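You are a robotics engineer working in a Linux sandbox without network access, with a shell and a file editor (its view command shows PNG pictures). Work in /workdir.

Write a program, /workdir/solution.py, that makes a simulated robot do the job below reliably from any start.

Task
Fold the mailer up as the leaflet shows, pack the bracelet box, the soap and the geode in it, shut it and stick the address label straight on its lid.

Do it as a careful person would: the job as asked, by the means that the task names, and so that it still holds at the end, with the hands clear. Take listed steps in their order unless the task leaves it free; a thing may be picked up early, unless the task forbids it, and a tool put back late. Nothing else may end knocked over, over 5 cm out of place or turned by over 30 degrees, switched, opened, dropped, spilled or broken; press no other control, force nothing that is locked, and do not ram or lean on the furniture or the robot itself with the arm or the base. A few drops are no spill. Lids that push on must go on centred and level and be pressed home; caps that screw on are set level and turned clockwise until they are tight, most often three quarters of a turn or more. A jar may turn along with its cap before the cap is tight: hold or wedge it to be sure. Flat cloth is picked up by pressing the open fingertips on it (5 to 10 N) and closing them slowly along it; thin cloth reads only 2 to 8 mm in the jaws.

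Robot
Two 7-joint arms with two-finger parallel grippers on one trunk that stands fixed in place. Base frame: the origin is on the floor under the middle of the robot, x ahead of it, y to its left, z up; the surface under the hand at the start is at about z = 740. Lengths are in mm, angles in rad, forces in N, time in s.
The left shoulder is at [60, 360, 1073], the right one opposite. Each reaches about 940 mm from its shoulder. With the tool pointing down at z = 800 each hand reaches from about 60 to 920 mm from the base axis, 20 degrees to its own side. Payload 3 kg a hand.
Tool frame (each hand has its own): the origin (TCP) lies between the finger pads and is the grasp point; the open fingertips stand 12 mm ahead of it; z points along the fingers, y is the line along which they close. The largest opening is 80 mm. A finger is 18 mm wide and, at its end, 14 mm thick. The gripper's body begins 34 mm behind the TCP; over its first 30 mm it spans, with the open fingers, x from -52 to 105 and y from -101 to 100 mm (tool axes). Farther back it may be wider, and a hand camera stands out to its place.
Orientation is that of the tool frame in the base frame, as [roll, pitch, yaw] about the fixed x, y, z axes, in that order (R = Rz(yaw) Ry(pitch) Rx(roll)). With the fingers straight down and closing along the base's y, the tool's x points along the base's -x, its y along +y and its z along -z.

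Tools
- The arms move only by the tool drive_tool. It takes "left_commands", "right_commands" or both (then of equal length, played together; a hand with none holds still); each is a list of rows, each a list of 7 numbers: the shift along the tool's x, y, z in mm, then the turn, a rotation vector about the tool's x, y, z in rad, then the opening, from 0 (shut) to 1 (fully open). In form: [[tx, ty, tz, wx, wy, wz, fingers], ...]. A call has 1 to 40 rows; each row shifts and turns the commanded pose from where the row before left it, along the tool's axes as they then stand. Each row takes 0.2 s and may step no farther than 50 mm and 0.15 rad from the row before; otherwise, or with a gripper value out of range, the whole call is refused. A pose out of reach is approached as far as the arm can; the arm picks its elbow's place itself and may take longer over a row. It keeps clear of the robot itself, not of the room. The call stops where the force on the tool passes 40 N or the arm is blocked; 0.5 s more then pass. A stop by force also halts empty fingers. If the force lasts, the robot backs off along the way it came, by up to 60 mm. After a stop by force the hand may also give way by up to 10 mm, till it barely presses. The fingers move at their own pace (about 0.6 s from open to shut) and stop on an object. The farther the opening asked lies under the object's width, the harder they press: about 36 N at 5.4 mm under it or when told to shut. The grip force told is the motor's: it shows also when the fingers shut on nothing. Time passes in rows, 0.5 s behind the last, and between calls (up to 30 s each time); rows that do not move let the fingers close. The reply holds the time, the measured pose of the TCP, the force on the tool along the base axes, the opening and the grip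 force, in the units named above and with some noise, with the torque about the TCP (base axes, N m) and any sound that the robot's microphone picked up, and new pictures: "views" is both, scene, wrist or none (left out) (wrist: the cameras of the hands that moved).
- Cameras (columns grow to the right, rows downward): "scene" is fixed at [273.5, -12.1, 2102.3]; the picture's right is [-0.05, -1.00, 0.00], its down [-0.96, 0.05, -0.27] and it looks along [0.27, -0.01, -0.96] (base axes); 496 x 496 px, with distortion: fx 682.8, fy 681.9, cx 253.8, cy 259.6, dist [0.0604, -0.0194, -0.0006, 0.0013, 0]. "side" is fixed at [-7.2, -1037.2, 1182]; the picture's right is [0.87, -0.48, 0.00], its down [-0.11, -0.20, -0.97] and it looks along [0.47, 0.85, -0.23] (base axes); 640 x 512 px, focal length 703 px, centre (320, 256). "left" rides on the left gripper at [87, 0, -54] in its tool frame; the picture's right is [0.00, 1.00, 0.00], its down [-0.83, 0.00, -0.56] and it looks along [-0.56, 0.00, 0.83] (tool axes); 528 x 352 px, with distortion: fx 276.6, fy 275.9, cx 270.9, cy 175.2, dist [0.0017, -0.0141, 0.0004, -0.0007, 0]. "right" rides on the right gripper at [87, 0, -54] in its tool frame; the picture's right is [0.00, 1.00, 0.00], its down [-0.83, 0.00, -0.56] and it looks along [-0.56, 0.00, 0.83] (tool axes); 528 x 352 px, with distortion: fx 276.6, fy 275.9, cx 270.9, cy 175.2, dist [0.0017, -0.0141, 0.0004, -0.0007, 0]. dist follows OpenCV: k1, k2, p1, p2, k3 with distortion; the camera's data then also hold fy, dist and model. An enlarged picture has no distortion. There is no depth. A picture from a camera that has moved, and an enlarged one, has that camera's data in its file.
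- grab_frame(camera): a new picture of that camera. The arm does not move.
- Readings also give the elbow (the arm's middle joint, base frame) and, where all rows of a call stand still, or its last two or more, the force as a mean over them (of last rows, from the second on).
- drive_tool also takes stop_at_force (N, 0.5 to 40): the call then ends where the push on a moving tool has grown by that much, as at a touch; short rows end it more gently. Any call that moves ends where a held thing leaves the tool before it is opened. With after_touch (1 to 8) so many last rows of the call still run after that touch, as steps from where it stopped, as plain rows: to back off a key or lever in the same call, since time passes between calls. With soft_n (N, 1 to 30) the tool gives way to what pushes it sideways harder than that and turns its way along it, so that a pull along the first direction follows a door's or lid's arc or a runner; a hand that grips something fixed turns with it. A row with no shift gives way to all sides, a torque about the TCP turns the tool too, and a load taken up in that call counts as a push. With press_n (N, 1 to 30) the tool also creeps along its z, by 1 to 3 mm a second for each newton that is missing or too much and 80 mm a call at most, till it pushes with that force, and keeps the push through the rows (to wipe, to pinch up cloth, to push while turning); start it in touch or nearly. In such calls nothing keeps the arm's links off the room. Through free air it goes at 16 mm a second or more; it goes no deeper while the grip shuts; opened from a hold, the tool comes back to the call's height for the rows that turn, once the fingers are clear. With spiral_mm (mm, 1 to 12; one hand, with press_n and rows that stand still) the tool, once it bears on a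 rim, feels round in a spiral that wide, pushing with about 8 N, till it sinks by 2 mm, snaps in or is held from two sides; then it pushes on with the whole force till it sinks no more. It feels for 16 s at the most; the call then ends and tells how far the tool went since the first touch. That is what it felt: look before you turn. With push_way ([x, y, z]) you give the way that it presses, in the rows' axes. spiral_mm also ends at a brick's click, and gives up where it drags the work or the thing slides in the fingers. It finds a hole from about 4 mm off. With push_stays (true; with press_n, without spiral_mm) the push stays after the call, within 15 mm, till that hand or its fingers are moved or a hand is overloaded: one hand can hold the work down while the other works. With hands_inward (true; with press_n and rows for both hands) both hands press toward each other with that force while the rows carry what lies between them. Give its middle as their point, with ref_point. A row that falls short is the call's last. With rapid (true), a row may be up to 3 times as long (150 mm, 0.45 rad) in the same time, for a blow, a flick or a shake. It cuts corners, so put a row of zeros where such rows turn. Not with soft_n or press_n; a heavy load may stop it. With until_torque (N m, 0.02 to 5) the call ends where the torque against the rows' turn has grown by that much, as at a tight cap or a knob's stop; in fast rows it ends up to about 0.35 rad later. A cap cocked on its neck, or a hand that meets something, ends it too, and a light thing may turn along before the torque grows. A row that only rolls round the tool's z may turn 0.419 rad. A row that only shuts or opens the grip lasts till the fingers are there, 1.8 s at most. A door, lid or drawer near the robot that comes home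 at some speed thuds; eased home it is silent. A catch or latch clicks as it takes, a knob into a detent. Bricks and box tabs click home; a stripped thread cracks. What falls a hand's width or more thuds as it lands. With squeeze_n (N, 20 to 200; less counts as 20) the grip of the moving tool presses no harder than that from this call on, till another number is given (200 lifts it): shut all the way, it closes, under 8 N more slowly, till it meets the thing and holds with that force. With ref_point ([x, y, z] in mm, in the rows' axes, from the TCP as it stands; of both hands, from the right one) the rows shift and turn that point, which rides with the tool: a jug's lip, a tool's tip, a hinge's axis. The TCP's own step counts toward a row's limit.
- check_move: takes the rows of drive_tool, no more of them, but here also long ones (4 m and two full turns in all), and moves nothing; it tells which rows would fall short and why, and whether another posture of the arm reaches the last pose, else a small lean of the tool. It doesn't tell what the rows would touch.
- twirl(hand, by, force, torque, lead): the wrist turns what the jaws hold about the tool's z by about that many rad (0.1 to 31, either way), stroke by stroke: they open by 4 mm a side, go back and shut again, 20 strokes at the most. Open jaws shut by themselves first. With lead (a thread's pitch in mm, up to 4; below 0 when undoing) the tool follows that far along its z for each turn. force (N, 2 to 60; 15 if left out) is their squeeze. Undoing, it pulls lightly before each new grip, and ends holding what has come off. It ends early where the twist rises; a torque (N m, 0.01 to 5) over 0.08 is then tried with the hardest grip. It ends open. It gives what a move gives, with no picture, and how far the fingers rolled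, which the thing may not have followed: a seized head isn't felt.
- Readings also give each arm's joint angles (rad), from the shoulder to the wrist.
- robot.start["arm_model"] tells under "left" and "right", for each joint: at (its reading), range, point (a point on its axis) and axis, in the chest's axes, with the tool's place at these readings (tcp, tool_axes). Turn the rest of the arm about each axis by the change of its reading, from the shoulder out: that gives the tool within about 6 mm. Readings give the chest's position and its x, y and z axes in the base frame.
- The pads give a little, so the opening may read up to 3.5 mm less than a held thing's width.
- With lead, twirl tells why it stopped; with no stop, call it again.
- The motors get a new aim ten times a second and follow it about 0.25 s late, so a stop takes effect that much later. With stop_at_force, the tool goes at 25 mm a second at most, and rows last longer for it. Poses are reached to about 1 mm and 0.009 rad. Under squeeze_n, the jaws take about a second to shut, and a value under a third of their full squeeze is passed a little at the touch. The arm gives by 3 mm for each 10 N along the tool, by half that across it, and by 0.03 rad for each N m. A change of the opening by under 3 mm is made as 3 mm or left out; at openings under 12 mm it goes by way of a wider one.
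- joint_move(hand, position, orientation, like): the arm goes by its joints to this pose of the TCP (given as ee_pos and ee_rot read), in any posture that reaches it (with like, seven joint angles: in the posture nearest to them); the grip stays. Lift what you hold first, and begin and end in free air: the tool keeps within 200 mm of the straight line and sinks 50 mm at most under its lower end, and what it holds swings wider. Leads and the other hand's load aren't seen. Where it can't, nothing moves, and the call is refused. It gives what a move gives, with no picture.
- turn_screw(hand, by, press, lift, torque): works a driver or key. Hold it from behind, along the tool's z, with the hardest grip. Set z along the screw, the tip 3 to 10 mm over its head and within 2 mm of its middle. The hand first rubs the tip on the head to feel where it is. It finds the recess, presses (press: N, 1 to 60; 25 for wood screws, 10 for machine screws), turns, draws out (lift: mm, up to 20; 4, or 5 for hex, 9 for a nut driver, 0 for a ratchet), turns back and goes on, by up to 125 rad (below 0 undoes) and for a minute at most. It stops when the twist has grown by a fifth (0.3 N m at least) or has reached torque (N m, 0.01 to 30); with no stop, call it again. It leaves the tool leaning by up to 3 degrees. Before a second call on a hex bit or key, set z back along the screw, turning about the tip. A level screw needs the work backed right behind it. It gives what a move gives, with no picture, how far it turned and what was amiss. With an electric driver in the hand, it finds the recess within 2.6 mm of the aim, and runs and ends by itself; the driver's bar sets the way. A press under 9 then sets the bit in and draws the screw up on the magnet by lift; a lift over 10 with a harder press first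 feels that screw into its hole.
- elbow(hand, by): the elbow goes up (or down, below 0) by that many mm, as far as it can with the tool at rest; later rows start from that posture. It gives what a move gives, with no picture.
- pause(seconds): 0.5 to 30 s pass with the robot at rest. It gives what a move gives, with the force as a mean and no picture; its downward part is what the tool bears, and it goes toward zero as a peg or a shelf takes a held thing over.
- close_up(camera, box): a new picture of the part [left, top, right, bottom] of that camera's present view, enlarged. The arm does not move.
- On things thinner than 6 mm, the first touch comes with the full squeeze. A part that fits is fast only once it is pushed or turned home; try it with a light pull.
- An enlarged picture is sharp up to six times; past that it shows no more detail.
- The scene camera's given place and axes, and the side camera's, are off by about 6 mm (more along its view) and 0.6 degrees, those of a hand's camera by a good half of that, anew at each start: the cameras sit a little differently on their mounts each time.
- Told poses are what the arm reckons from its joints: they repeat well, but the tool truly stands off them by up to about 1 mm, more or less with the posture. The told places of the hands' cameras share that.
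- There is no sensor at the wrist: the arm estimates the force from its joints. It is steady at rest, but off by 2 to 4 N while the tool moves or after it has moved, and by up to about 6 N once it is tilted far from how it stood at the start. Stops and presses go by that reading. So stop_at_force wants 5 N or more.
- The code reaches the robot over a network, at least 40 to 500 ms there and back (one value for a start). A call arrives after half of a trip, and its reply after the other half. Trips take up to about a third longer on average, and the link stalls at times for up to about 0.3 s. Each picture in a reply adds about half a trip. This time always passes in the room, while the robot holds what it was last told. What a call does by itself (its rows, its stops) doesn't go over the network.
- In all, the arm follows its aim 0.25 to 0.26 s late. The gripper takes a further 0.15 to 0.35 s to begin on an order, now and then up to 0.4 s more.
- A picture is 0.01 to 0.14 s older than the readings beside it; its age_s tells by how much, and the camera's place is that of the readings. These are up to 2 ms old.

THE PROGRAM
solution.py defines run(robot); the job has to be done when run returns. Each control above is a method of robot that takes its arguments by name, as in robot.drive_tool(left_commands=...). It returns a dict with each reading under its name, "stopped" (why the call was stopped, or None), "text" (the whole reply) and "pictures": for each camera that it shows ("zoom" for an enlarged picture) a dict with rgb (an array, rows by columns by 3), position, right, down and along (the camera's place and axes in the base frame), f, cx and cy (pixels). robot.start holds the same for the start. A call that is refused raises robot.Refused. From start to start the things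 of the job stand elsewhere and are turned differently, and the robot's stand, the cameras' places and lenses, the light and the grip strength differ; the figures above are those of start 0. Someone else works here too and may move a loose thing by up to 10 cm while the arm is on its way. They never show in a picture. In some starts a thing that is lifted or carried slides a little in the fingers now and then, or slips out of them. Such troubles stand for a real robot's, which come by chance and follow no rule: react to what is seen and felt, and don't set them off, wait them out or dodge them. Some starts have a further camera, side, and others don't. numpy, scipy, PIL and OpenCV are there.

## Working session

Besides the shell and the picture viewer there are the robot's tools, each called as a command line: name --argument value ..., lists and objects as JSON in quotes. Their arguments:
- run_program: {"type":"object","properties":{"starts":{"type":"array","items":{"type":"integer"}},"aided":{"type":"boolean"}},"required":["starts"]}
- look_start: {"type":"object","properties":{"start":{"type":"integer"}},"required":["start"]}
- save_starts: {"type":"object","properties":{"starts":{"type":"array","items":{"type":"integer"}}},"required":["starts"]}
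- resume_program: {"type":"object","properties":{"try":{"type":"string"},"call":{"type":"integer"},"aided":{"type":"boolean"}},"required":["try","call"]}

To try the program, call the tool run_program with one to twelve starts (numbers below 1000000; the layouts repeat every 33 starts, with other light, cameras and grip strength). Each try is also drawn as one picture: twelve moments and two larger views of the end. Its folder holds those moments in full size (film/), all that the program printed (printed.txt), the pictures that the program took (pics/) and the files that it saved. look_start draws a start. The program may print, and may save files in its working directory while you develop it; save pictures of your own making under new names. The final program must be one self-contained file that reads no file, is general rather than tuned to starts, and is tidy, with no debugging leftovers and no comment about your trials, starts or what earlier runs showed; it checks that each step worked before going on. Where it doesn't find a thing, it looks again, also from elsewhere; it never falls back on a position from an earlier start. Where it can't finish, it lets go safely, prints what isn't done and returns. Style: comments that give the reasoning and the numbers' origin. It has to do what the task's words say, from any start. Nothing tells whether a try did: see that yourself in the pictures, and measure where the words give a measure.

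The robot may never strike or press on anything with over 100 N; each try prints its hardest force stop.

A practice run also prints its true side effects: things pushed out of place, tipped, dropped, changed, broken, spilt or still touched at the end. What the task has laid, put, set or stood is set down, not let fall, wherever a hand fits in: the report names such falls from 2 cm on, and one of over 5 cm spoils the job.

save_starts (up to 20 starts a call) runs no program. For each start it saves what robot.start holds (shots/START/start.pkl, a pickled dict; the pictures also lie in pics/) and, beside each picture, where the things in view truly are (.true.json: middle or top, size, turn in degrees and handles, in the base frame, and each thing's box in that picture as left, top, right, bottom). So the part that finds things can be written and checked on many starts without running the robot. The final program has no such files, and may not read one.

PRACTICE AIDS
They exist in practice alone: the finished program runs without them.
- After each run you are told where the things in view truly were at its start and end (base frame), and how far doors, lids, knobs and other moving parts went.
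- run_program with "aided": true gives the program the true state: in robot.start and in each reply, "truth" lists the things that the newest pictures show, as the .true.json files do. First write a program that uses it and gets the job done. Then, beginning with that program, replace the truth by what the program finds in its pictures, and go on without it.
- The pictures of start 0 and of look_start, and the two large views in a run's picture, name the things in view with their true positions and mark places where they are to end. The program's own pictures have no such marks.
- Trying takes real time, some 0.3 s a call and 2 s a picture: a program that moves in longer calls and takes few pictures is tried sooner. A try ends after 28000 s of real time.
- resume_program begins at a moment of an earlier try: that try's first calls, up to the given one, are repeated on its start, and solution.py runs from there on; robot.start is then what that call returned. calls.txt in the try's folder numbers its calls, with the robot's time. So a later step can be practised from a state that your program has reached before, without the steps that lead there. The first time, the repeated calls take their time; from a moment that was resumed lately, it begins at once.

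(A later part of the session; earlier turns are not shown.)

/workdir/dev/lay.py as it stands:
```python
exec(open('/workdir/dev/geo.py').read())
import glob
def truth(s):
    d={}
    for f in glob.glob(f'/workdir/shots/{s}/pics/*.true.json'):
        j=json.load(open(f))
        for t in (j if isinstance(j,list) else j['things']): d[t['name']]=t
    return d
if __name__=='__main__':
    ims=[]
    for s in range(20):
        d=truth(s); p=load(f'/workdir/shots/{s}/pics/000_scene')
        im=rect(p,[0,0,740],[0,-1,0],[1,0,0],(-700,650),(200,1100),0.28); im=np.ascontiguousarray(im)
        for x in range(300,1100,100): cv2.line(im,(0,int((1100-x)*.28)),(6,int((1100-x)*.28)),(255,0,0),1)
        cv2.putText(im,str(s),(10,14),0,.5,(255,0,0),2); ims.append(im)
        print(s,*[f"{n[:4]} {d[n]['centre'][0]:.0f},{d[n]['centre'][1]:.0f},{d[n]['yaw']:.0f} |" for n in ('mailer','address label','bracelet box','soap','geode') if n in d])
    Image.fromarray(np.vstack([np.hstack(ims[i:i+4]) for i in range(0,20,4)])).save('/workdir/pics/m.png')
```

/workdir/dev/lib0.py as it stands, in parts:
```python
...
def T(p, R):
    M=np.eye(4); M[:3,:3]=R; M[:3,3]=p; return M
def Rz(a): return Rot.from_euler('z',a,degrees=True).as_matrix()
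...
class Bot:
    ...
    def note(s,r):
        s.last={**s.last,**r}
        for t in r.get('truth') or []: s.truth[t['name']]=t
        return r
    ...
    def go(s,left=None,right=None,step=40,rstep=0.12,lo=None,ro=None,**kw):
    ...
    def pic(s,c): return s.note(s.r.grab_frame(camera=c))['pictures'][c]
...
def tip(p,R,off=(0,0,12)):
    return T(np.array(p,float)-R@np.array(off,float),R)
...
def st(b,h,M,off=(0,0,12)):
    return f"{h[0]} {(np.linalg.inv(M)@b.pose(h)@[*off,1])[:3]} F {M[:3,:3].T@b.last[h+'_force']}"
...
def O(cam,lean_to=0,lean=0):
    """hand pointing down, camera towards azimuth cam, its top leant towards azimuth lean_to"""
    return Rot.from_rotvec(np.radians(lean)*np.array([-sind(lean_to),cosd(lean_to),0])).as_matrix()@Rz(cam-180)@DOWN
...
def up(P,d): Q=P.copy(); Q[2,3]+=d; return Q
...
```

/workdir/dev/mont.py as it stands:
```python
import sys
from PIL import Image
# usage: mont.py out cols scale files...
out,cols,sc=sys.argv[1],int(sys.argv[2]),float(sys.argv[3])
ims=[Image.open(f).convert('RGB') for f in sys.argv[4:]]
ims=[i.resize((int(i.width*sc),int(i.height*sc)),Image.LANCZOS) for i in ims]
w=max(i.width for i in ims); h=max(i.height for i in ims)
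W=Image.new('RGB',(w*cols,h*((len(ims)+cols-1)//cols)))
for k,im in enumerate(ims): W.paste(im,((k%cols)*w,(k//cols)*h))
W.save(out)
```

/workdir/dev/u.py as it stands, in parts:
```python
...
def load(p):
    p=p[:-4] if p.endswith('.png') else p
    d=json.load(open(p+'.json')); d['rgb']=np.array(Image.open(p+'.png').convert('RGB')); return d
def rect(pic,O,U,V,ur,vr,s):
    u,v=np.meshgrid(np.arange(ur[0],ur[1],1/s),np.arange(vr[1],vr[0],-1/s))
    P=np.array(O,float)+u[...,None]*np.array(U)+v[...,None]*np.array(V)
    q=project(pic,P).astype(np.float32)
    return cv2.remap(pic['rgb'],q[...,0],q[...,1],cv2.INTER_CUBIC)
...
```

```bash
cd /workdir; cat > dev/e24.py <<'E'
def exp(robot):
    b=Bot(robot); b.open=dict(left=0,right=.38); b.nofeed=1; M=b.M=T([584,44,740],Rz(-91))
    Lb=T([752,-299,815],Rz(6)); F=M@T([12,2,60.5],np.eye(3))
    def rep(t,F,c='right',z=(134,120,394,330)):
        b.note(robot.close_up(camera=c,box=list(z))); 
        if 'address label' not in [t['name'] for t in b.last['truth']]: b.pic('scene')
        l=b.truth['address label']
        print(t,st(b,'right',F),b.last['right_opening'],(np.linalg.inv(F)@[*l['centre'],1])[:3],l['yaw'],l['tilt'],l['foot_top_z'],b.truth['mailer']['centre'])
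    G=lambda y,z: Lb@tip([-19,y,z],O(180,-90,52))
    b.go(left=up(b.cmd['left'],120),right=up(b.cmd['right'],100))
    b.go(right=[Lb@tip([-60,-60,140],O(-130)),G(-100,70),G(-72,10)],ro=24); rep('before',Lb)
    b.go(right=G(-32,3),step=6); rep('at',Lb)
    b.go(right=G(-32,3),ro=0,squeeze_n=20); rep('shut',Lb)
    b.go(right=[G(-34,15),G(-38,30)],step=3); rep('up30',Lb); b.go(right=[G(-44,45),G(-50,60),G(-55,80)],step=5); rep('up80',Lb)
    P=lambda u,z,p=35: F@tip([u,-19,z],O(-90,0,90-p))
    A=lambda z,p=35: P(-44+np.sqrt(76**2-z*z),z,p)
    H=lambda z,u=-28: F@tip([u,0,z],O(180,180,25))
    b.go(left=[H(150,-120),H(60,-80)])
    b.go(right=[up(A(44),90),up(A(44),15)]); rep('above',F,'left',(134,60,394,330))
    b.go(right=A(44),step=3); rep('touch',F,'left',(134,60,394,330))
    b.go(right=[A(z) for z in (38,30,24,18)],step=3); rep('low',F,'left',(134,60,394,330))
    b.go(left=[H(25),H(10)],step=15); b.go(left=H(-2),step=1.5); print(st(b,'left',F)); rep('pinned',F)
    b.go(right=A(20),ro=13,step=2); rep('open',F)
    u=-44+np.sqrt(76**2-400)
    for d in (6,12,20,35):
        b.go(right=P(u+d,20),step=1.5); rep(f'back{d}',F)
    b.go(right=P(u+70,70),step=10); b.go(left=H(50),step=10); rep('away',F,'left',(134,60,394,330))
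E
cat dev/lib0.py dev/e24.py > solution.py
```

```text
(no output)
```

resume_program --try "057_start17" --call 487 --aided true

```text
start 17: the program ran to its end; ended at 766 s after 34 calls; force stops 0; side effects: none; picture: runs/061_start17/film.png
truly, at the start (base frame, mm): mailer middle [602.0, 39.0, 741.0], turned -107.0 degrees; bracelet box middle [584.0, 470.0, 749.0], turned 92.0 degrees; mailer inside top [606.0, 38.0, 743.0], turned -107.0 degrees; soap middle [590.0, 311.0, 749.0], turned 177.0 degrees; geode middle [851.0, 270.0, 749.0], turned -89.0 degrees; address label middle [752.0, -299.0, 815.0], turned -84.0 degrees; mailer right front ear middle [490.0, -45.0, 741.0], turned to -0.0 degrees (shut 90.0, open 0.0); mailer right wall top middle [556.0, -109.0, 741.0], turned to 0.0 degrees (shut 90.0, open 0.0); mailer right outer wall middle [565.0, -78.0, 741.0], turned to -0.0 degrees (shut 90.0, open 0.0); mailer right inner wall middle [546.0, -139.0, 741.0], turned to 0.0 degrees (shut 90.0, open 0.0); mailer front wall middle [523.0, 64.0, 741.0], turned to 0.0 degrees (shut 90.0, open 0.0); mailer right back ear middle [646.0, -94.0, 741.0], turned to 0.0 degrees (shut 90.0, open 0.0); mailer left front ear middle [558.0, 172.0, 741.0], turned to -0.0 degrees (shut 90.0, open 0.0); mailer left inner wall middle [658.0, 217.0, 741.0], turned to 0.0 degrees (shut 90.0, open 0.0); candle cup middle [572.0, 656.0, 754.0], turned 90.0 degrees; mailer left wall top middle [648.0, 187.0, 741.0], turned to 0.0 degrees (shut 90.0, open 0.0)
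truly, at the end (base frame, mm): mailer middle [585.0, 36.0, 741.0], turned -88.0 degrees; soap middle [699.0, 430.0, 749.0], turned 177.0 degrees; geode middle [712.0, 171.0, 749.0], turned 35.0 degrees; address label middle [587.0, 30.0, 801.0], turned -91.0 degrees; mailer lid middle [586.0, 36.0, 799.0], turned to 89.5 degrees (shut 90.0, open 0.0); mailer right wall top middle [589.0, -54.0, 799.0], turned to 92.7 degrees (shut 90.0, open 0.0); mailer left wall top middle [582.0, 126.0, 799.0], turned to 93.0 degrees (shut 90.0, open 0.0); mailer right lid wing middle [588.0, -46.0, 778.0], turned to 89.6 degrees (shut 90.0, open 0.0); mailer tuck flap middle [534.0, 34.0, 773.0], turned to 90.1 degrees (shut 90.0, open 0.0); mailer left inner wall middle [582.0, 123.0, 771.0], turned to 86.3 degrees (shut 90.0, open 0.0); mailer back wall middle [639.0, 38.0, 771.0], turned to 91.0 degrees (shut 90.0, open 0.0); mailer right front ear middle [558.0, -55.0, 769.0], turned to 89.5 degrees (shut 90.0, open 0.0); mailer front wall middle [531.0, 34.0, 770.0], turned to 89.4 degrees (shut 90.0, open 0.0); mailer right outer wall middle [589.0, -57.0, 771.0], turned to 89.5 degrees (shut 90.0, open 0.0); mailer left outer wall middle [582.0, 130.0, 771.0], turned to 89.5 degrees (shut 90.0, open 0.0); mailer right inner wall middle [589.0, -50.0, 771.0], turned to 86.6 degrees (shut 90.0, open 0.0)
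truly, parts that move: mailer right front ear turns from 90 (shut) to 0 (open) degrees: -0 at the start, -0 to 89.5 on the way, 89.5 at the end; mailer right wall top turns from 90 (shut) to 0 (open) degrees: 0 at the start, 0 to 92.7 on the way, 92.7 at the end; mailer right outer wall turns from 90 (shut) to 0 (open) degrees: -0 at the start, -0 to 89.5 on the way, 89.5 at the end; mailer right inner wall turns from 90 (shut) to 0 (open) degrees: 0 at the start, 0 to 86.6 on the way, 86.6 at the end; mailer front wall turns from 90 (shut) to 0 (open) degrees: 0 at the start, 0 to 89.4 on the way, 89.4 at the end; mailer right back ear turns from 90 (shut) to 0 (open) degrees: 0 at the start, 0 to 0 on the way, 0 at the end; mailer left front ear turns from 90 (shut) to 0 (open) degrees: -0 at the start, -0 to -0 on the way, -0 at the end; mailer left inner wall turns from 90 (shut) to 0 (open) degrees: 0 at the start, 0 to 86.3 on the way, 86.3 at the end
before r [-18.7 -71.4  11.2] F [-1.5 -0.9  1. ] 24.1 [0. 0. 0.] -84.0 0 [815.0, 816.0] [584.0, 44.0, 741.0]
at r [-19.5 -32.1   3.5] F [-1.8 -1.4 -2.5] 24.1 [0. 0. 0.] -84.0 0 [815.0, 816.0] [584.0, 44.0, 741.0]
shut r [-19.1 -30.5   8.5] F [-6.1  2.4  7.2] 1.8 [-0.8  2.1  8. ] -84.0 0 [815.0, 830.0] [584.0, 44.0, 741.0]
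up30 r [-19.3 -38.1  30.9] F [-2.3 -0.3 -2.6] 0.3 [-0.8 -8.  19. ] -84.0 24 [815.0, 853.0] [584.0, 44.0, 741.0]
up80 r [-18.9 -55.7  81.4] F [-1.3 -0.9 -3. ] 0.3 [ -0.4 -32.1  58. ] -84.0 44 [843.0, 903.0] [584.0, 44.0, 741.0]
above r [ 18.2 -18.8  59.5] F [ 1.9 -0.1 -1.2] 0.3 [-6.   0.1 37.5] -91.0 42 [809.0, 866.0] [584.0, 44.0, 741.0]
touch r [ 18.4 -18.7  44.1] F [ 1.5 -1.2  0. ] 0.3 [-12.1   2.   33.5] -93.0 19 [818.0, 851.0] [584.0, 44.0, 741.0]
low r [ 30.8 -19.1  18.7] F [ 0.2 -1.7  2.2] 0.3 [-1.1  1.2 14.5] -93.0 6 [804.0, 825.0] [585.0, 36.0, 741.0]
l [-27.4  -0.2   3.1] F [-1.5 -3.1 12. ]
pinned r [ 30.1 -18.8  17.9] F [-1.3 -0.  -1.2] 0.3 [-1.1  1.2 11.5] -92.0 18 [798.0, 826.0] [585.0, 36.0, 741.0]
open r [ 30.8 -18.9  20.3] F [ 0.7 -2.  -1.5] 13.3 [-0.1  1.2  9.5] -92.0 17 [798.0, 822.0] [585.0, 36.0, 741.0]
back6 r [ 36.5 -18.8  20.3] F [-0.2 -0.8  0.4] 13.3 [0.9 1.2 7.5] -92.0 15 [798.0, 819.0] [585.0, 36.0, 741.0]
back12 r [ 42.3 -19.   20.4] F [ 0.3 -0.1  0.7] 13.3 [ 1.9  1.2 -0.5] -92.0 4 [798.0, 802.0] [585.0, 36.0, 741.0]
back20 r [ 50.7 -19.1  20.3] F [ 0.5 -0.8 -0.6] 13.3 [ 1.9  1.2 -0.5] -92.0 4 [798.0, 802.0] [585.0, 36.0, 741.0]
back35 r [ 65.6 -19.6  20.1] F [ 2.  -0.8 -2.5] 13.3 [ 1.9  1.2 -0.5] -92.0 3 [798.0, 802.0] [585.0, 36.0, 741.0]
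away r [100.6 -19.   69.4] F [ 1.5 -0.2 -3.1] 13.3 [1.9 1.2 0.5] -91.0 0 [800.0, 801.0] [585.0, 36.0, 741.0]
```

```bash
cd /workdir; f=($(ls runs/061_start17/pics/*zoom*.png | tail -15)); python3 dev/mont.py /tmp/m.png 4 0.7 ${f[0]} ${f[1]} ${f[2]} ${f[4]} ${f[5]} ${f[6]} ${f[7]} ${f[8]} ${f[9]} ${f[10]} ${f[11]} ${f[14]}
```

```text
(no output)
```

View /tmp/m.png

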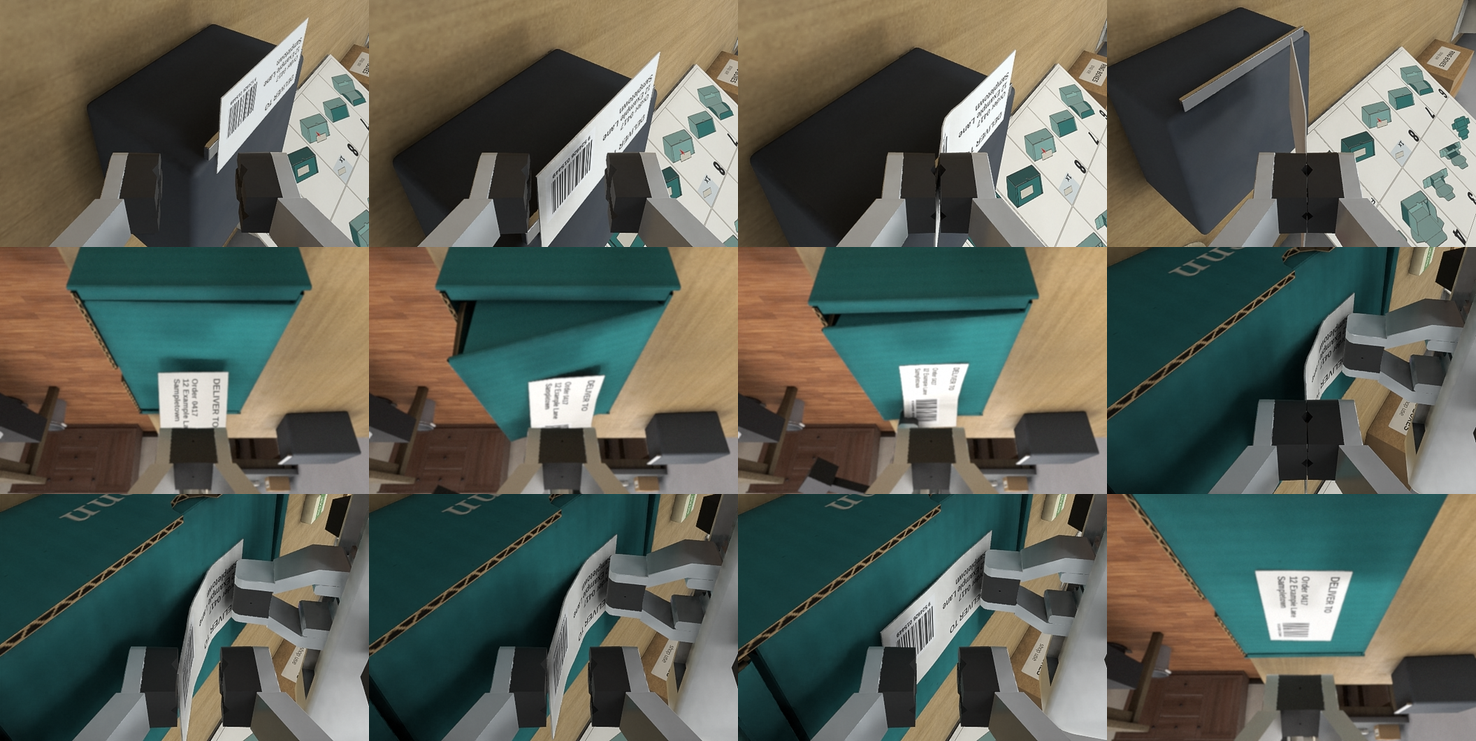

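```bash
cd /workdir
for f in e5 e6 e7 e8 e9; do echo "# $f"; cat dev/$f.py; done; ls -la --time-style=full-iso runs/061_start17/solution.py runs/061_start17/film.png
```

```text
# e5
def carry(b,M,M1,eR,eL,aR,aL,pre=2):
    """eR,eL: points on opposite edges; closed fingers' flat sides squeeze them"""
    d=np.subtract(eL,eR)*1.; d/=np.linalg.norm(d)
    def P(M,z,out):
        return {h:M@tip([*(np.array(e)+s*d*(14+out)),z],O(a)) for h,e,a,s in (('right',eR,aR,-1),('left',eL,aL,1))}
    p=P(M,120,10); b.go(**{h:via(b,h,p[h],870) for h in p},lo=0,ro=0); b.go(**P(M,8,10),step=20); b.go(**P(M,1,10),step=3); b.go(**P(M,1,-pre),step=3); b.say('squeezed')
    a0,a1=azim(M),azim(M1); n=int(abs(a1-a0)/4)+3
    ps=[P(T(M[:3,3]+(M1[:3,3]-M[:3,3])*t,Rz(a0+(a1-a0)*t)),1,-pre) for t in np.linspace(0,1,n+1)[1:]]
    b.go(left=[p['left'] for p in ps],right=[p['right'] for p in ps]); b.say()
    b.go(**P(M1,1,6),step=4); b.go(**P(M1,80,6))
def run(robot):
    b=Bot(robot); M=truthM(b)
    def rep(t,h='right',cam='scene'): print(t,b.last['time'],st(b,h,M),look(b,cam=cam))
    M1=T([570,-60,740],Rz(-50))
    carry(b,M,M1,(139.2,78),(-139.2,78),-90,-90); M=M1; rep('caged'); M=truthM(b)
    M1=T([580,-95,740],Rz(0))
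    carry(b,M,M1,(25,-111.5),(25,266.8),180,180); M=M1; rep('caged'); M=truthM(b)
    # a: L holds, R lifts the front wall
    H=lambda z: M@low([0,38,z],O(90,90,20),80)
    Rr=O(180); E=lambda a,pre: M@lead([25,-54-57.5*cosd(a)+pre*cosd(a),0.3+(57.5-pre*0.3)*sind(a)],Rr,[0,1,0])
    b.go(left=H(60),right=up(E(0,-8),60),lo=80,ro=80); b.go(left=H(7),right=up(E(0,-8),6),step=20); b.go(left=H(-3),right=E(0,-8),step=1.5); rep('hold','left')
    b.go(right=E(0,5),step=2); rep('pre')
    for a in (10,30,50,70,85):
        b.go(right=[E(x,5) for x in np.linspace(a-(10 if a==10 else 15),a,4)[1:]]); rep(a)
# e6
def run(robot):
    b=Bot(robot); M=truthM(b); b.open=dict(left=0,right=0)
    def rep(t,cam='scene'): print(t,b.last['time'],st(b,'right',M),st(b,'left',M),look(b,cam=cam))
    R0=O(180)
    def E(h,s,L,a,pre,dz=0):
        return M@lead([25,h+s*((L-pre)*cosd(a)+.9*sind(a)),1.5+(L-pre)*sind(a)-.9*cosd(a)+dz],R0,[0,-s,0],0)
    F=lambda a,pre,dz=0:E(-54,-1,57.5,a,pre,dz); K=lambda a,pre,dz=0:E(54,1,212.8,a,pre,dz)
    def U(h,s,L,a,d,lean):
        R=O(90*s,90*s,lean); e=np.array([h+s*(L*cosd(a)+1.5*sind(a)),1.5+L*sind(a)-1.5*cosd(a)]); c=max(a,90-lean)
        return M@tip([0,*(e-d*np.array([s*cosd(c),sind(c)]))],R,(-8,0,12))
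    H=lambda s,v,z,lean=20: M@tip([0,v,z],O(90*s,90*s,lean),(8,0,12))
    def feel(h,f):
        f0=np.array(b.last[h+'_force']); 
        for p in np.arange(-2,6,.75):
            b.go(**{h:f(0,p)}); d=abs((M[:3,:3].T@(b.last[h+'_force']-f0))[1]); print(f'{p}:{d:.1f}',end=' ')
            if d>5.5: return p
    b.go(left=[up(H(1,30,0),80),H(1,30,6)],right=[F(0,-8,60),F(0,-8,6)],lo=80,step=25); b.go(left=H(1,30,-8),right=F(0,-4),step=1.5); rep('hold')
    p=feel('right',F)
    for A in ((3,7,12,18),(25,32,39,45)): b.go(right=[F(a,p) for a in A]); rep('F')
    robot.pause(seconds=2)
    b.go(right=[F(a,p) for a in (38,30)]+[F(28,-8),F(28,-8,60)],step=15); rep('free')
    S=U(-54,-1,70,17,8,26)
    b.go(right=[up(S,70),S],ro=80,step=25)
    for A in ((20,28,36,44,52,60),(68,76,84,92,100),(108,116,124,131,137,141)):
        b.go(right=[U(-54,-1,57.5,a,itp(a,20,8,140,12),itp(a,20,26,60,35)) for a in A]); rep(A[-1])
    robot.pause(seconds=5)
    b.go(right=[U(-54,-1,57.5,a,10,35) for a in (130,115,100,85,70)]); rep('back')
# e7
def run(robot):
    b=Bot(robot); M=T([580,-95,740],Rz(-2)); b.open=dict(left=1,right=1)
    def rep(t,c=('right','scene')): print(t,b.last['time'],st(b,'left',M),hinges(b,c))
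    R0=O(180)
    def E(h,s,L,a,pre,dz=0):
        return M@lead([25,h+s*((L-pre)*cosd(a)+.9*sind(a)),1.5+(L-pre)*sind(a)-.9*cosd(a)+dz],R0,[0,-s,0],80)
    K=lambda a,pre,dz=0:E(215.5,1,51.3,a,pre,dz)
    H=lambda s,v,z,lean=20: M@tip([0,v,z],O(90*s,90*s,lean),(8,0,12))
    U=lambda v,z,lean: M@tip([0,v,z],O(90,90,lean),(-8,0,12))
    b.go(left=up(b.cmd['left'],90),right=up(b.cmd['right'],70)); sync(b)
    shift_good(b,(590,311),87,(700,430))
    b.go(left=K(0,-8,90),right=H(-1,-22,110,22)); b.go(right=H(-1,145,110,22)); land(b,left=K(0,-6),right=H(-1,145,2,22)); b.go(right=H(-1,145,-8,22),step=2.5)
    b.go(left=K(0,2),step=1.5); rep('pre')
    for A in ((3,7,12,18),(24,30,36,42,48)): b.go(left=[K(a,2) for a in A]); rep('K')
    robot.pause(seconds=2)
    b.go(left=[K(a,2) for a in (42,36,30)]+[K(28,-10),K(28,-15,40)],step=15); rep('free')
    b.go(right=[H(-1,145,110,22),H(-1,-22,110,12)]); land(b,right=H(-1,-22,2,12)); b.go(right=H(-1,-22,-8,12),step=2.5)
    b.go(left=[U(285,70,26),U(274,20,24),U(272,10,24),U(260,10,24)],lo=80,step=25); rep('under')
    Q=lambda a,r: U(54+r*cosd(a),r*sind(a),itp(r*sind(a),11,26,45,45))
    for ps in ([(5,205),(8,202),(12,198)],[(18,194),(24,190),(30,186)],[(38,183),(46,180)],[(54,177),(62,174)],[(70,170),(78,165)],[(82,130),(82,100)],[(80,70),(78,48)]):
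        b.go(left=[Q(*p) for p in ps],step=15); rep(ps[-1])
# e8
def run(robot):
    b=Bot(robot); M=T([580,-95,740],Rz(-2)); b.open=dict(left=1,right=1)
    def rep(t,c=('right','scene')): print(t,b.last['time'],st(b,'left',M),hinges(b,c))
    U=lambda v,z,lean: M@tip([0,v,z],O(90,90,lean),(-8,0,12))
    Q=lambda a,r,top=50: U(54+r*cosd(a),r*sind(a),min(top,itp(r*sind(a),11,24,45,43,58,50)))
    H=lambda s,v,z,lean=20: M@tip([0,v,z],O(90*s,90*s,lean),(8,0,12))
    b.cmd['right']=H(-1,-22,-8,12); b.go(right=H(-1,-22,20,12),step=10); land(b,right=H(-1,-28,2,18)); b.go(right=H(-1,-28,-9,18),step=2.5); b.say()
    for ps in ([(5,205),(8,202),(12,198),(18,195),(24,192),(30,189),(38,186),(46,184),(54,183),(62,182),(70,182),(78,182),(86,182),(94,182)],
               [(a,182) for a in (80,65,50,38,30)],[(28,125)],[(a,125) for a in (36,44,52,60,68,76,82)],[(84,100,45),(84,72,45)],[(92,62,45),(100,54,45),(108,52,45)],[(116,51,45),(124,50,45)],[(131,49,42),(137,48,40),(142,47,38)]):
        b.go(left=[Q(*p) for p in ps],step=15); rep(ps[-1])
    robot.pause(seconds=5); b.say()
    b.go(left=[Q(a,50,42) for a in (130,115,100,85,70)]+[Q(50,70,42)],step=15); rep('back')
# e9
def exp(robot):
    b=Bot(robot); b.open=dict(left=1,right=0); M=T([587,-8,740],Rz(-90))
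    def rep(t,h='right',c=('scene',)): print(t,b.last['time'],st(b,h,M),hinges(b,c))
    G=lambda M,z: M@tip([25,-57,z],O(180))
    M=T([590,-10,740],Rz(-90)); M1=T([585,55,740],Rz(-90)); b.go(right=G(M1,36),step=20); M=M1
    b.go(right=G(M,35),ro=30); b.go(right=G(M,110)); b.go(right=M@tip([200,0,130],O(-90)),ro=0); rep('free'); M=truthM(b)
    for s in (1,-1):
        h,k=HAND[s],HAND[-s]
        Hd=lambda z: M@tip([-s*178,0,z],O(90+90*s))
        b.go(**{k:Hd(110),h:M@tip([s*200,0,130],O(-90))},**{k[0]+'o':60,h[0]+'o':0}); land(b,**{k:Hd(2)}); b.go(**{k:Hd(-3)},step=2); rep('hold',k)
        for t in (1,-1):
            E=lambda a,gap=0: M@earp(s,t,a,gap)
            S=E(0,16 if t>0 else 8); S2=mv(S,M[:3,0]*s*(25 if t>0 else 0))
            b.go(**{h:[up(S2,90),S2,S]},step=25); rep('at',h)
            for A in ((0,15,30,45),(60,75,90),(105,120,130,140)):
                b.go(**{h:[E(a) for a in A]}); rep(A[-1],h,('scene',h))
            robot.pause(seconds=5)
            b.go(**{h:[E(a) for a in (125,110,95,80,65)]+[mv(E(65),M[:3,0]*s*40+[0,0,60])]},step=20); rep('rest',h,('scene',h))
        b.go(**{k:Hd(110)})
    b.go(left=M@tip([-260,0,130],O(-90)),right=M@tip([260,0,130],O(-90))); rep('end'); zoom_at(b,'scene',M[:3,3],70)
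-rw-r--r-- 1 agent agent 937255 1970-01-01 00:00:00.000000000 +0000 runs/061_start17/film.png
-rw-r--r-- 1 agent agent  20663 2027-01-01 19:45:50.103816197 +0000 runs/061_start17/solution.py
```

```bash
cd /workdir; for f in e15 e18 e19 e20 e21; do echo "# $f"; cat dev/$f.py; done; python3 dev/lay.py >/dev/null
```

```text
# e15
def exp(robot):
    b=Bot(robot); b.open=dict(left=0,right=0); M=b.M=T([594,57,740],Rz(-88)); rep=mkrep(b,'F B L ro rt ri lo lt li rbe lbe')
    lift2(b,M,rep); M=b.M=truthM(b)
    one_side(b,M,1,rep,first=True); rep('right done'); M=b.M=truthM(b)
    one_side(b,M,-1,rep); rep('left done')
    zoom_at(b,'scene',M[:3,3],60)
# e18
def exp(robot):
    b=Bot(robot); b.open=dict(left=0,right=.5); M=b.M=T([595,57,740],Rz(-88)); rep=mkrep(b,'F B L tuck rt ri rw lw')
    Q=lambda z: M@tip([88,0,z],O(-90,-90,8))
    b.go(right=[Q(130),Q(72)],ro=0); b.go(right=Q(66),step=3); b.go(right=Q(49),step=1.5); rep('pressed'); b.go(right=[Q(66),Q(130),M@tip([230,-30,150],O(-90))])
    b.go(left=M@tip([-150,-30,230],O(-90))); hinges(b,('scene','left'))
    pack(b,M,'bracelet box',-35,3,rep); pack(b,M,'geode',38,3,rep); pack(b,M,'soap',-35,22,rep)
    rep('packed'); M=b.M=truthM(b); zoom_at(b,'scene',M[:3,3],60)
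    lam=90+b.ang['L']; c,g=knee(b.ang['tuck']); a0=lam+g
    K=lambda a,c,l=0: M@tip([0,54+c*cosd(a),59+c*sind(a)],O(180,90,l))
    b.go(right=[K(a0,c+70),K(a0,c+8)],step=30); b.go(right=K(a0,c-4),step=2); rep('touch')
    for ps in ([(a0+2,142),(a0+4,136)],[(a0+7,128),(a0+9,120)],[(90,110),(92,100)],[(92,92),(92,86)],[(92,80),(92,75)]):
        b.go(right=[K(*p) for p in ps],step=4); rep(ps[-1][1],c=('scene','left','right'))
    robot.pause(seconds=5); b.go(right=[K(92,130),K(92,200)],step=12); b.go(right=M@tip([230,-30,200],O(-90))); rep('rest'); zoom_at(b,'scene',M[:3,3],60)
# e19
def exp(robot):
    b=Bot(robot); b.open=dict(left=.6,right=0); M=b.M=T([593,54,740],Rz(-88)); rep=mkrep(b,'L tuck rw lw')
    b.go(left=M@tip([-130,30,150],O(180,180,70)))
    lam=71; c,g=knee(24); a0=lam+g
    K=lambda a,c,l=0: M@tip([0,54+c*cosd(a),59+c*sind(a)],O(0,90,l))
    b.go(right=[M@tip([200,0,240],O(-45)),K(a0,c+40),K(a0,c+8)],step=30); b.go(right=K(a0,c-4),step=2); rep('touch',c=('left','right'))
    for ps in ([(a0+2,142),(a0+4,136)],[(a0+7,128),(a0+9,120)],[(90,110),(92,100)],[(92,92),(92,86)],[(92,80),(92,75)]):
        b.go(right=[K(*p) for p in ps],step=4); rep(ps[-1][1],c=('left','right'))
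    robot.pause(seconds=5); b.go(right=[K(92,130),K(92,200)],step=12); b.go(right=M@tip([230,-30,200],O(-90))); rep('rest',c=('left','scene'))
# e20
def exp(robot):
    b=Bot(robot); b.open=dict(left=.6,right=0); M=b.M=T([585,42,740],Rz(-91)); rep=mkrep(b,'L tuck rw lw')
    b.go(left=M@tip([-220,70,130],O(180,180,70)),right=M@tip([150,30,245],O(-90)))
    wing(b,M,-1,rep,67); M=b.M=truthM(b); lam=90+b.ang.get('L',-12)
    b.go(left=M@tip([-190,30,245],O(-90)),right=M@tip([190,30,245],O(-90))); b.go(right=M@tip([220,70,130],O(0,0,70)))
    wing(b,M,1,rep,lam)
    b.go(left=M@tip([-190,30,245],O(-90))); b.go(left=M@tip([-160,-10,130],O(180,180,70))); rep('end',c=('scene','left','right'))
# e21
def exp(robot):
    b=Bot(robot); b.open=dict(left=0,right=0); M=b.M=T([583,44,740],Rz(-91)); rep=mkrep(b,'L tuck rw lw')
    c=('left','right')
    N=lambda lam,d: M@tip([0,54-(105.5+d)*cosd(lam)-47,59+(105.5+d)*sind(lam)],O(0))
    V=lambda lam,s: M@tip([0,54-s*cosd(lam)+1.5*sind(lam)-40,59+s*sind(lam)+1.5*cosd(lam)],O(0))
    b.go(left=M@tip([-150,-10,110],O(180,180,70)),right=M@tip([200,20,240],O(-20)),ro=80); b.go(right=[up(N(103,0),70),N(103,8)],step=25)
    b.go(right=N(103,-3),step=2); rep('touch',c=c)
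    for A in ((96,89,82,75,68,61,54,47,40,35),): b.go(right=[N(a,itp(a,54,-1,75,-3)) for a in A],step=8); rep(A[-1],c=c)
    robot.pause(seconds=4); b.go(right=[N(a,-1) for a in (42,50,58,66)]+[N(70,10)],step=8); rep('rest',c=c)
    P=M@nose(64,91,45)[0]; b.go(right=[up(b.cmd['right'],15),P@T([0,0,-45],np.eye(3))],ro=45); b.go(right=P,step=10)
    b.go(right=[M@nose(a,91,45)[0] for a in (58,52,46)],step=6); rep('again',c=c)
    for lams,phi in (((42,),100),((37,32,27,22,17),115)):
        op=nose(30,phi)[1]; b.go(right=[M@nose(a,phi)[0] for a in lams],ro=op,step=3); rep(lams[-1],c=c)
    l0=np.degrees(np.arctan2(*(lambda R:(abs(R[2,1]),abs(R[2,2])))(b.cmd['right'])))
    b.go(right=[M@nose(a,phi,op,l)[0] for a,l in ((15,l0*.7),(13,l0*.3),(11,0),(8,-8))],step=3); rep('unlean',c=c)
    for lam in (3,0,-3,-6): b.go(right=M@nose(lam,phi,op,-8)[0],step=2); rep(lam,c=c)
    robot.pause(seconds=5); b.go(right=up(b.cmd['right'],50),step=10); rep('let go',c=c)
```

View /workdir/pics/m.png

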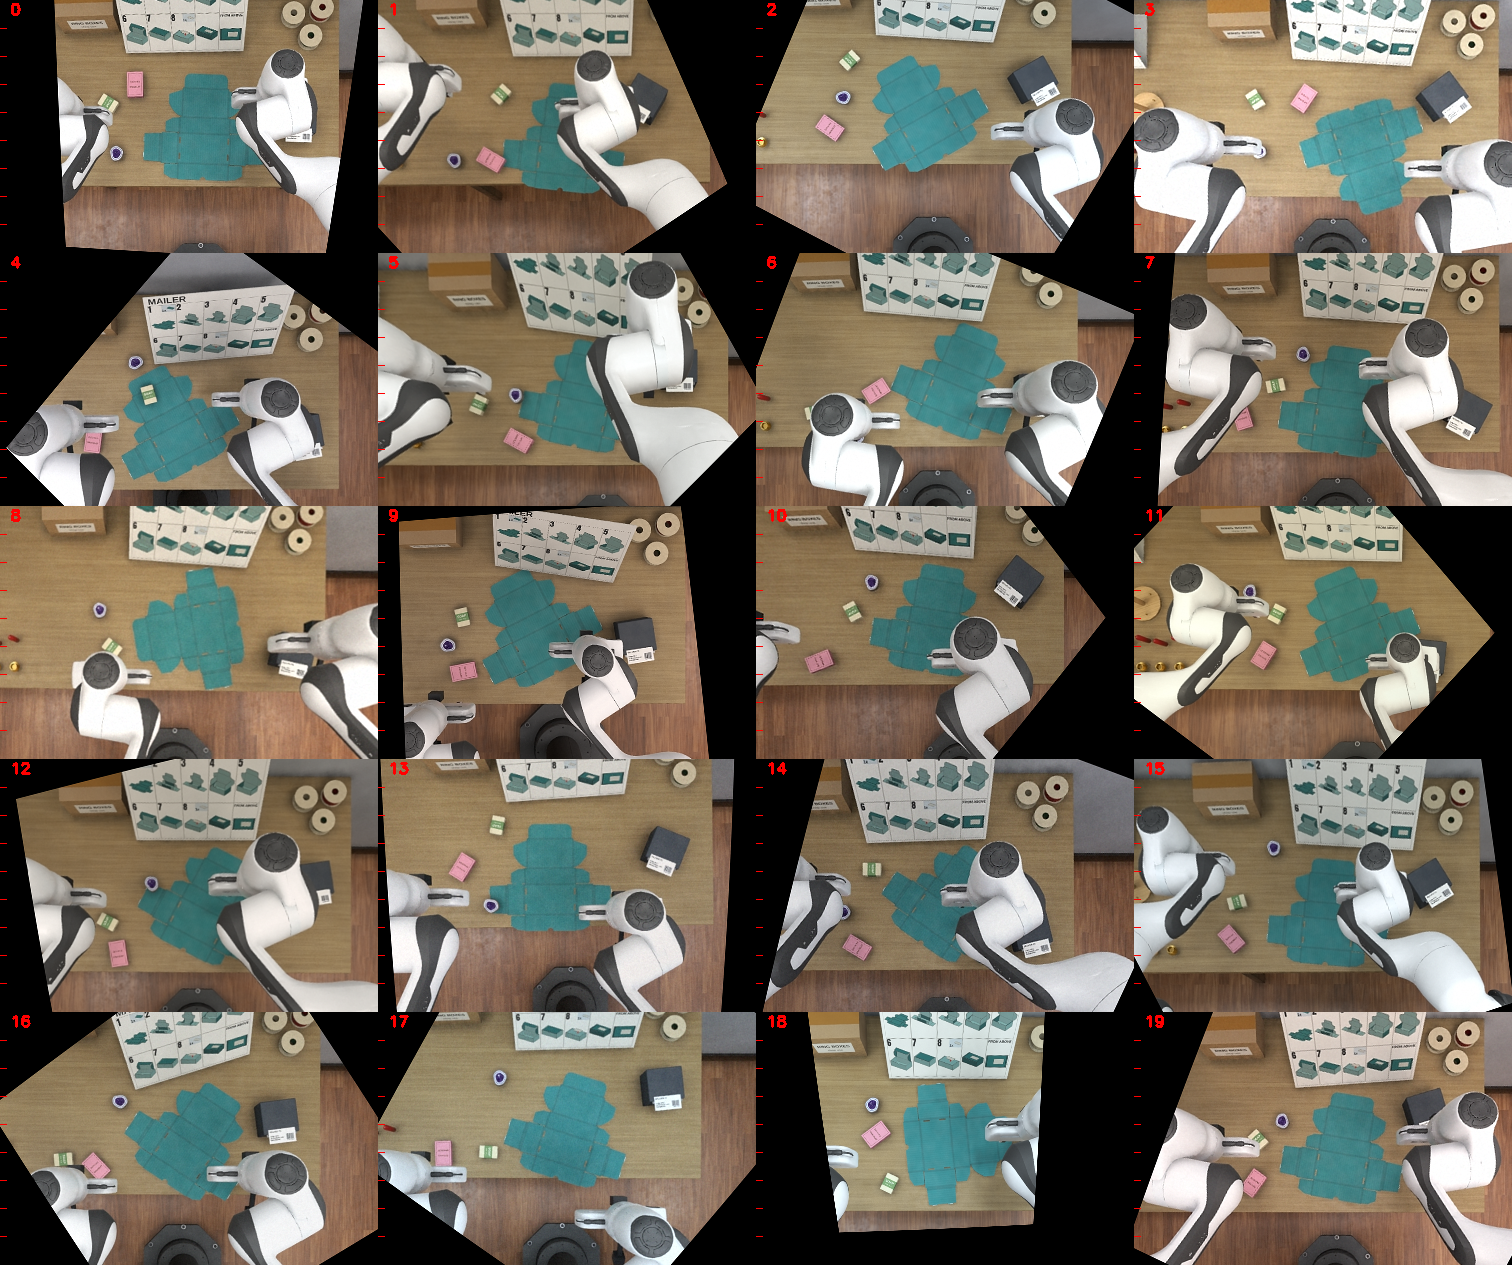

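```bash
cd /workdir
cat > /tmp/a.py <<'E'
exec(open('/workdir/dev/lay.py').read().split("if __name__")[0])
import collections
S=collections.defaultdict(set)
for s in range(20):
    d=truth(s); st=pickle.load(open(f'/workdir/shots/{s}/start.pkl','rb'))
    for n in ('mailer','address label','bracelet box','soap','geode','label feeder'):
        if n in d: S[n].add((tuple(d[n]['size']),tuple(d[n]['foot_top_z'])))
    far=[(n[:2],int(np.hypot(d[n]['centre'][0]-60,d[n]['centre'][1]-360))) for n in ('bracelet box','soap','geode') if n in d]
    p=st['pictures']['scene']
    print(s,np.array(st['left_ee_pos']),np.array(st['right_ee_pos']),np.array(p['position']),round(p['f']),'side' in st['pictures'],far)
for k,v in S.items(): print(k,v)
print(st.keys()); print({k:v for k,v in st['pictures']['left'].items() if k!='rgb'})
print(open('/workdir/runs/061_start17/pics/'+sorted(f for f in os.listdir('/workdir/runs/061_start17/pics') if 'zoom.json' in f)[-1]).read())
print(sorted({n for s in range(20) for n in truth(s) if not n.startswith('mailer')}))
E
python3 /tmp/a.py
```

```text
0 [599.  345.1 987.8] [ 639.8 -188.2 1016.4] [ 273.5  -12.1 2102.3] 683 True [('br', 758), ('so', 680), ('ge', 505)]
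1 [ 611.9  335.2 1078.5] [ 537.1 -113.  1062.4] [ 140.9 -145.3 2068.2] 583 True [('br', 473), ('so', 709), ('ge', 469)]
2 [ 303.1  701.9 1049.6] [ 561.9 -171.3 1068.9] [ 454.1  142.4 1990. ] 518 True [('br', 565), ('so', 803), ('ge', 670)]
3 [ 531.9  249.  1070.6] [ 482.5 -279.  1076. ] [ 460.   -22.2 1809.7] 332 True [('br', 733), ('so', 685), ('ge', 508)]
4 [ 516.1  312.  1085.1] [ 569.6 -115.4  996.7] [ 568.9   73.6 1848.5] 479 True [('br', 369), ('so', 558), ('ge', 656)]
5 [ 516.1  223.7 1013.9] [ 577.1 -256.6 1031.5] [ 264.4 -242.2 1719.3] 380 True [('br', 407), ('so', 499), ('ge', 554)]
6 [ 471.8  271.7 1037.6] [ 522.1 -112.8 1062.8] [ 440.8  133.7 1814.1] 434 True [('br', 541), ('so', 476), ('ge', 377)]
7 [ 656.4  220.3 1019.1] [ 600.6 -187.3 1049.4] [ 425.   -58.4 1843.3] 412 True [('br', 465), ('so', 595), ('ge', 729)]
8 [478.2 287.5 987.8] [ 559.4 -194.3 1051.1] [ 444.   222.8 1827.4] 365 True [('br', 436), ('so', 537), ('ge', 667)]
9 [ 466.9  388.7 1032. ] [626.5 -10.3 996.3] [ 753.2  115.4 2149.5] 663 True [('br', 455), ('so', 645), ('ge', 553)]
10 [ 540.2  436.6 1050.6] [ 478.5  -79.2 1053.3] [ 381.5  -76.4 1791.8] 393 True [('br', 481), ('so', 644), ('ge', 749)]
11 [ 643.5  236.8 1015.2] [ 499.8 -239.9  985.7] [ 340.6 -229.3 2135.2] 670 True [('br', 517), ('so', 672), ('ge', 733)]
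12 [538.5 324.3 994.9] [ 559.6 -135.4 1047.8] [ 388.   -11.4 1819.6] 374 True [('br', 362), ('so', 463), ('ge', 629)]
13 [ 579.7  354.5 1069.2] [ 543.4 -101.   989.1] [ 540.9   41.  1777.6] 416 True [('br', 652), ('so', 803), ('ge', 518)]
14 [539.7 357.2 989.5] [ 507.2  -77.1 1006.3] [ 287.6   27.6 1817.3] 430 True [('br', 368), ('so', 645), ('ge', 487)]
15 [ 572.5  329.5 1019.7] [ 492.2 -152.  1018.5] [  82.4 -119.1 2127.3] 544 True [('br', 402), ('so', 535), ('ge', 744)]
16 [489.3 322.  991.1] [ 520.7 -103.8 1039.6] [ 517.6   99.8 1845.1] 478 True [('br', 484), ('so', 518), ('ge', 717)]
17 [ 508.9  402.7 1081.8] [ 406.6  -55.9 1064.6] [ 512.3  129.9 1856.6] 460 True [('br', 535), ('so', 532), ('ge', 796)]
18 [ 505.6  321.8 1073.3] [ 579.3 -174.3 1027.5] [ 379.4   50.8 1761. ] 683 True [('br', 615), ('so', 459), ('ge', 716)]
19 [ 565.4  259.8 1040.2] [ 604.1 -281.2  995.9] [ 443.2  -43.3 1787.6] 389 True [('br', 449), ('so', 604), ('ge', 685)]
mailer {((186.0, 108.0, 3.0), (740.0, 743.0))}
address label {((88.0, 46.0, 0.0), (815.0, 816.0))}
bracelet box {((56.0, 88.0, 19.0), (740.0, 759.0)), ((56.0, 88.0, 19.0), (740.0, 763.0))}
soap {((44.0, 64.0, 18.0), (743.0, 761.0)), ((44.0, 64.0, 18.0), (740.0, 758.0))}
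geode {((48.0, 56.0, 19.0), (743.0, 762.0)), ((48.0, 56.0, 19.0), (738.0, 764.0)), ((48.0, 56.0, 19.0), (740.0, 759.0))}
label feeder {((120.0, 118.0, 75.0), (740.0, 815.0))}
dict_keys(['stopped', 'text', 'time', 'left_ee_pos', 'left_ee_rot', 'left_force', 'left_ft_torque', 'left_opening', 'left_grip_force', 'left_joint angles', 'left_elbow', 'right_ee_pos', 'right_ee_rot', 'right_force', 'right_ft_torque', 'right_opening', 'right_grip_force', 'right_joint angles', 'right_elbow', 'chest position', 'chest axes', 'pictures', 'arm_model'])
{'position': array([ 479.4,  259.6, 1094.2]), 'right': array([-0.,  1., -0.]), 'down': array([0.8, 0. , 0.6]), 'along': array([ 0.6,  0. , -0.8]), 'f': 276.6, 'cx': 270.9, 'cy': 175.2, 'fy': 275.9, 'dist': array([ 0., -0.,  0., -0.,  0.]), 'model': 'radial', 'age_s': 0.03}
{"position": [588.3, 166.0, 873.2], "right": [0.9998, -0.0188, -0.0043], "down": [-0.0059, -0.5117, 0.8592], "along": [-0.0183, -0.859, -0.5117], "f": 360.9, "cx": 272.7, "cy": 151.0, "age_s": 0.033}
['address label', 'bracelet box', 'candle cup', 'geode', 'label feeder', 'leaflet', 'red candle', 'soap']
```

```bash
cd /workdir; cat > /tmp/a.py <<'E'
exec(open('/workdir/dev/lay.py').read().split("if __name__")[0])
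rows=[]
for n in ('bracelet box','soap','geode','address label'):
    r=[]
    for s in range(20):
        d=truth(s); best=None
        for c in ('left','right','scene'):
            j=json.load(open(f'/workdir/shots/{s}/pics/000_{c}.true.json')); j=j if isinstance(j,list) else j['things']
            for t in j:
                if t['name']==n:
                    x0,y0,x1,y1=t['box']; p=load(f'/workdir/shots/{s}/pics/000_{c}'); H,W=p['rgb'].shape[:2]
                    if x0>2 and y0>2 and x1<W-2 and y1<H-2 and best is None:
                        cx,cy=(x0+x1)//2,(y0+y1)//2; h=int(max(x1-x0,y1-y0)*.75)
                        im=cv2.copyMakeBorder(p['rgb'],h,h,h,h,0)[cy:cy+2*h,cx:cx+2*h]; best=cv2.resize(im,(130,130),interpolation=cv2.INTER_CUBIC); cv2.putText(best,f'{s}{c[0]}',(2,12),0,.4,(255,255,0),1)
        r.append(best if best is not None else np.zeros((130,130,3),np.uint8))
    rows+= [np.hstack(r[:10]),np.hstack(r[10:])]
Image.fromarray(np.vstack(rows)).save('/tmp/m.png')
for s in range(0,20,2):
    d=truth(s); o=[]
    for c in ('scene','left','right'):
        p=load(f'/workdir/shots/{s}/pics/000_{c}'); im=p['rgb'].astype(float); t=(im[...,1]+im[...,2])/2-im[...,0]; sm=im.sum(2)
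        teal=t/(sm+20)>.1; wood=((im[...,0]-im[...,2])/(sm+20)>.1)&((im[...,0]-im[...,1])/(sm+20)<.085)
        o.append(f"{c[0]} teal {np.median(im[teal],0) if teal.sum()>200 else ''} wood {np.median(im[wood],0)}")
    print(s,*o)
E
python3 /tmp/a.py
```

```text
Traceback (most recent call last):
  File "/tmp/a.py", line 11, in <module>
    x0,y0,x1,y1=t['box']; p=load(f'/workdir/shots/{s}/pics/000_{c}'); H,W=p['rgb'].shape[:2]
                ~^^^^^^^
KeyError: 'box'
```

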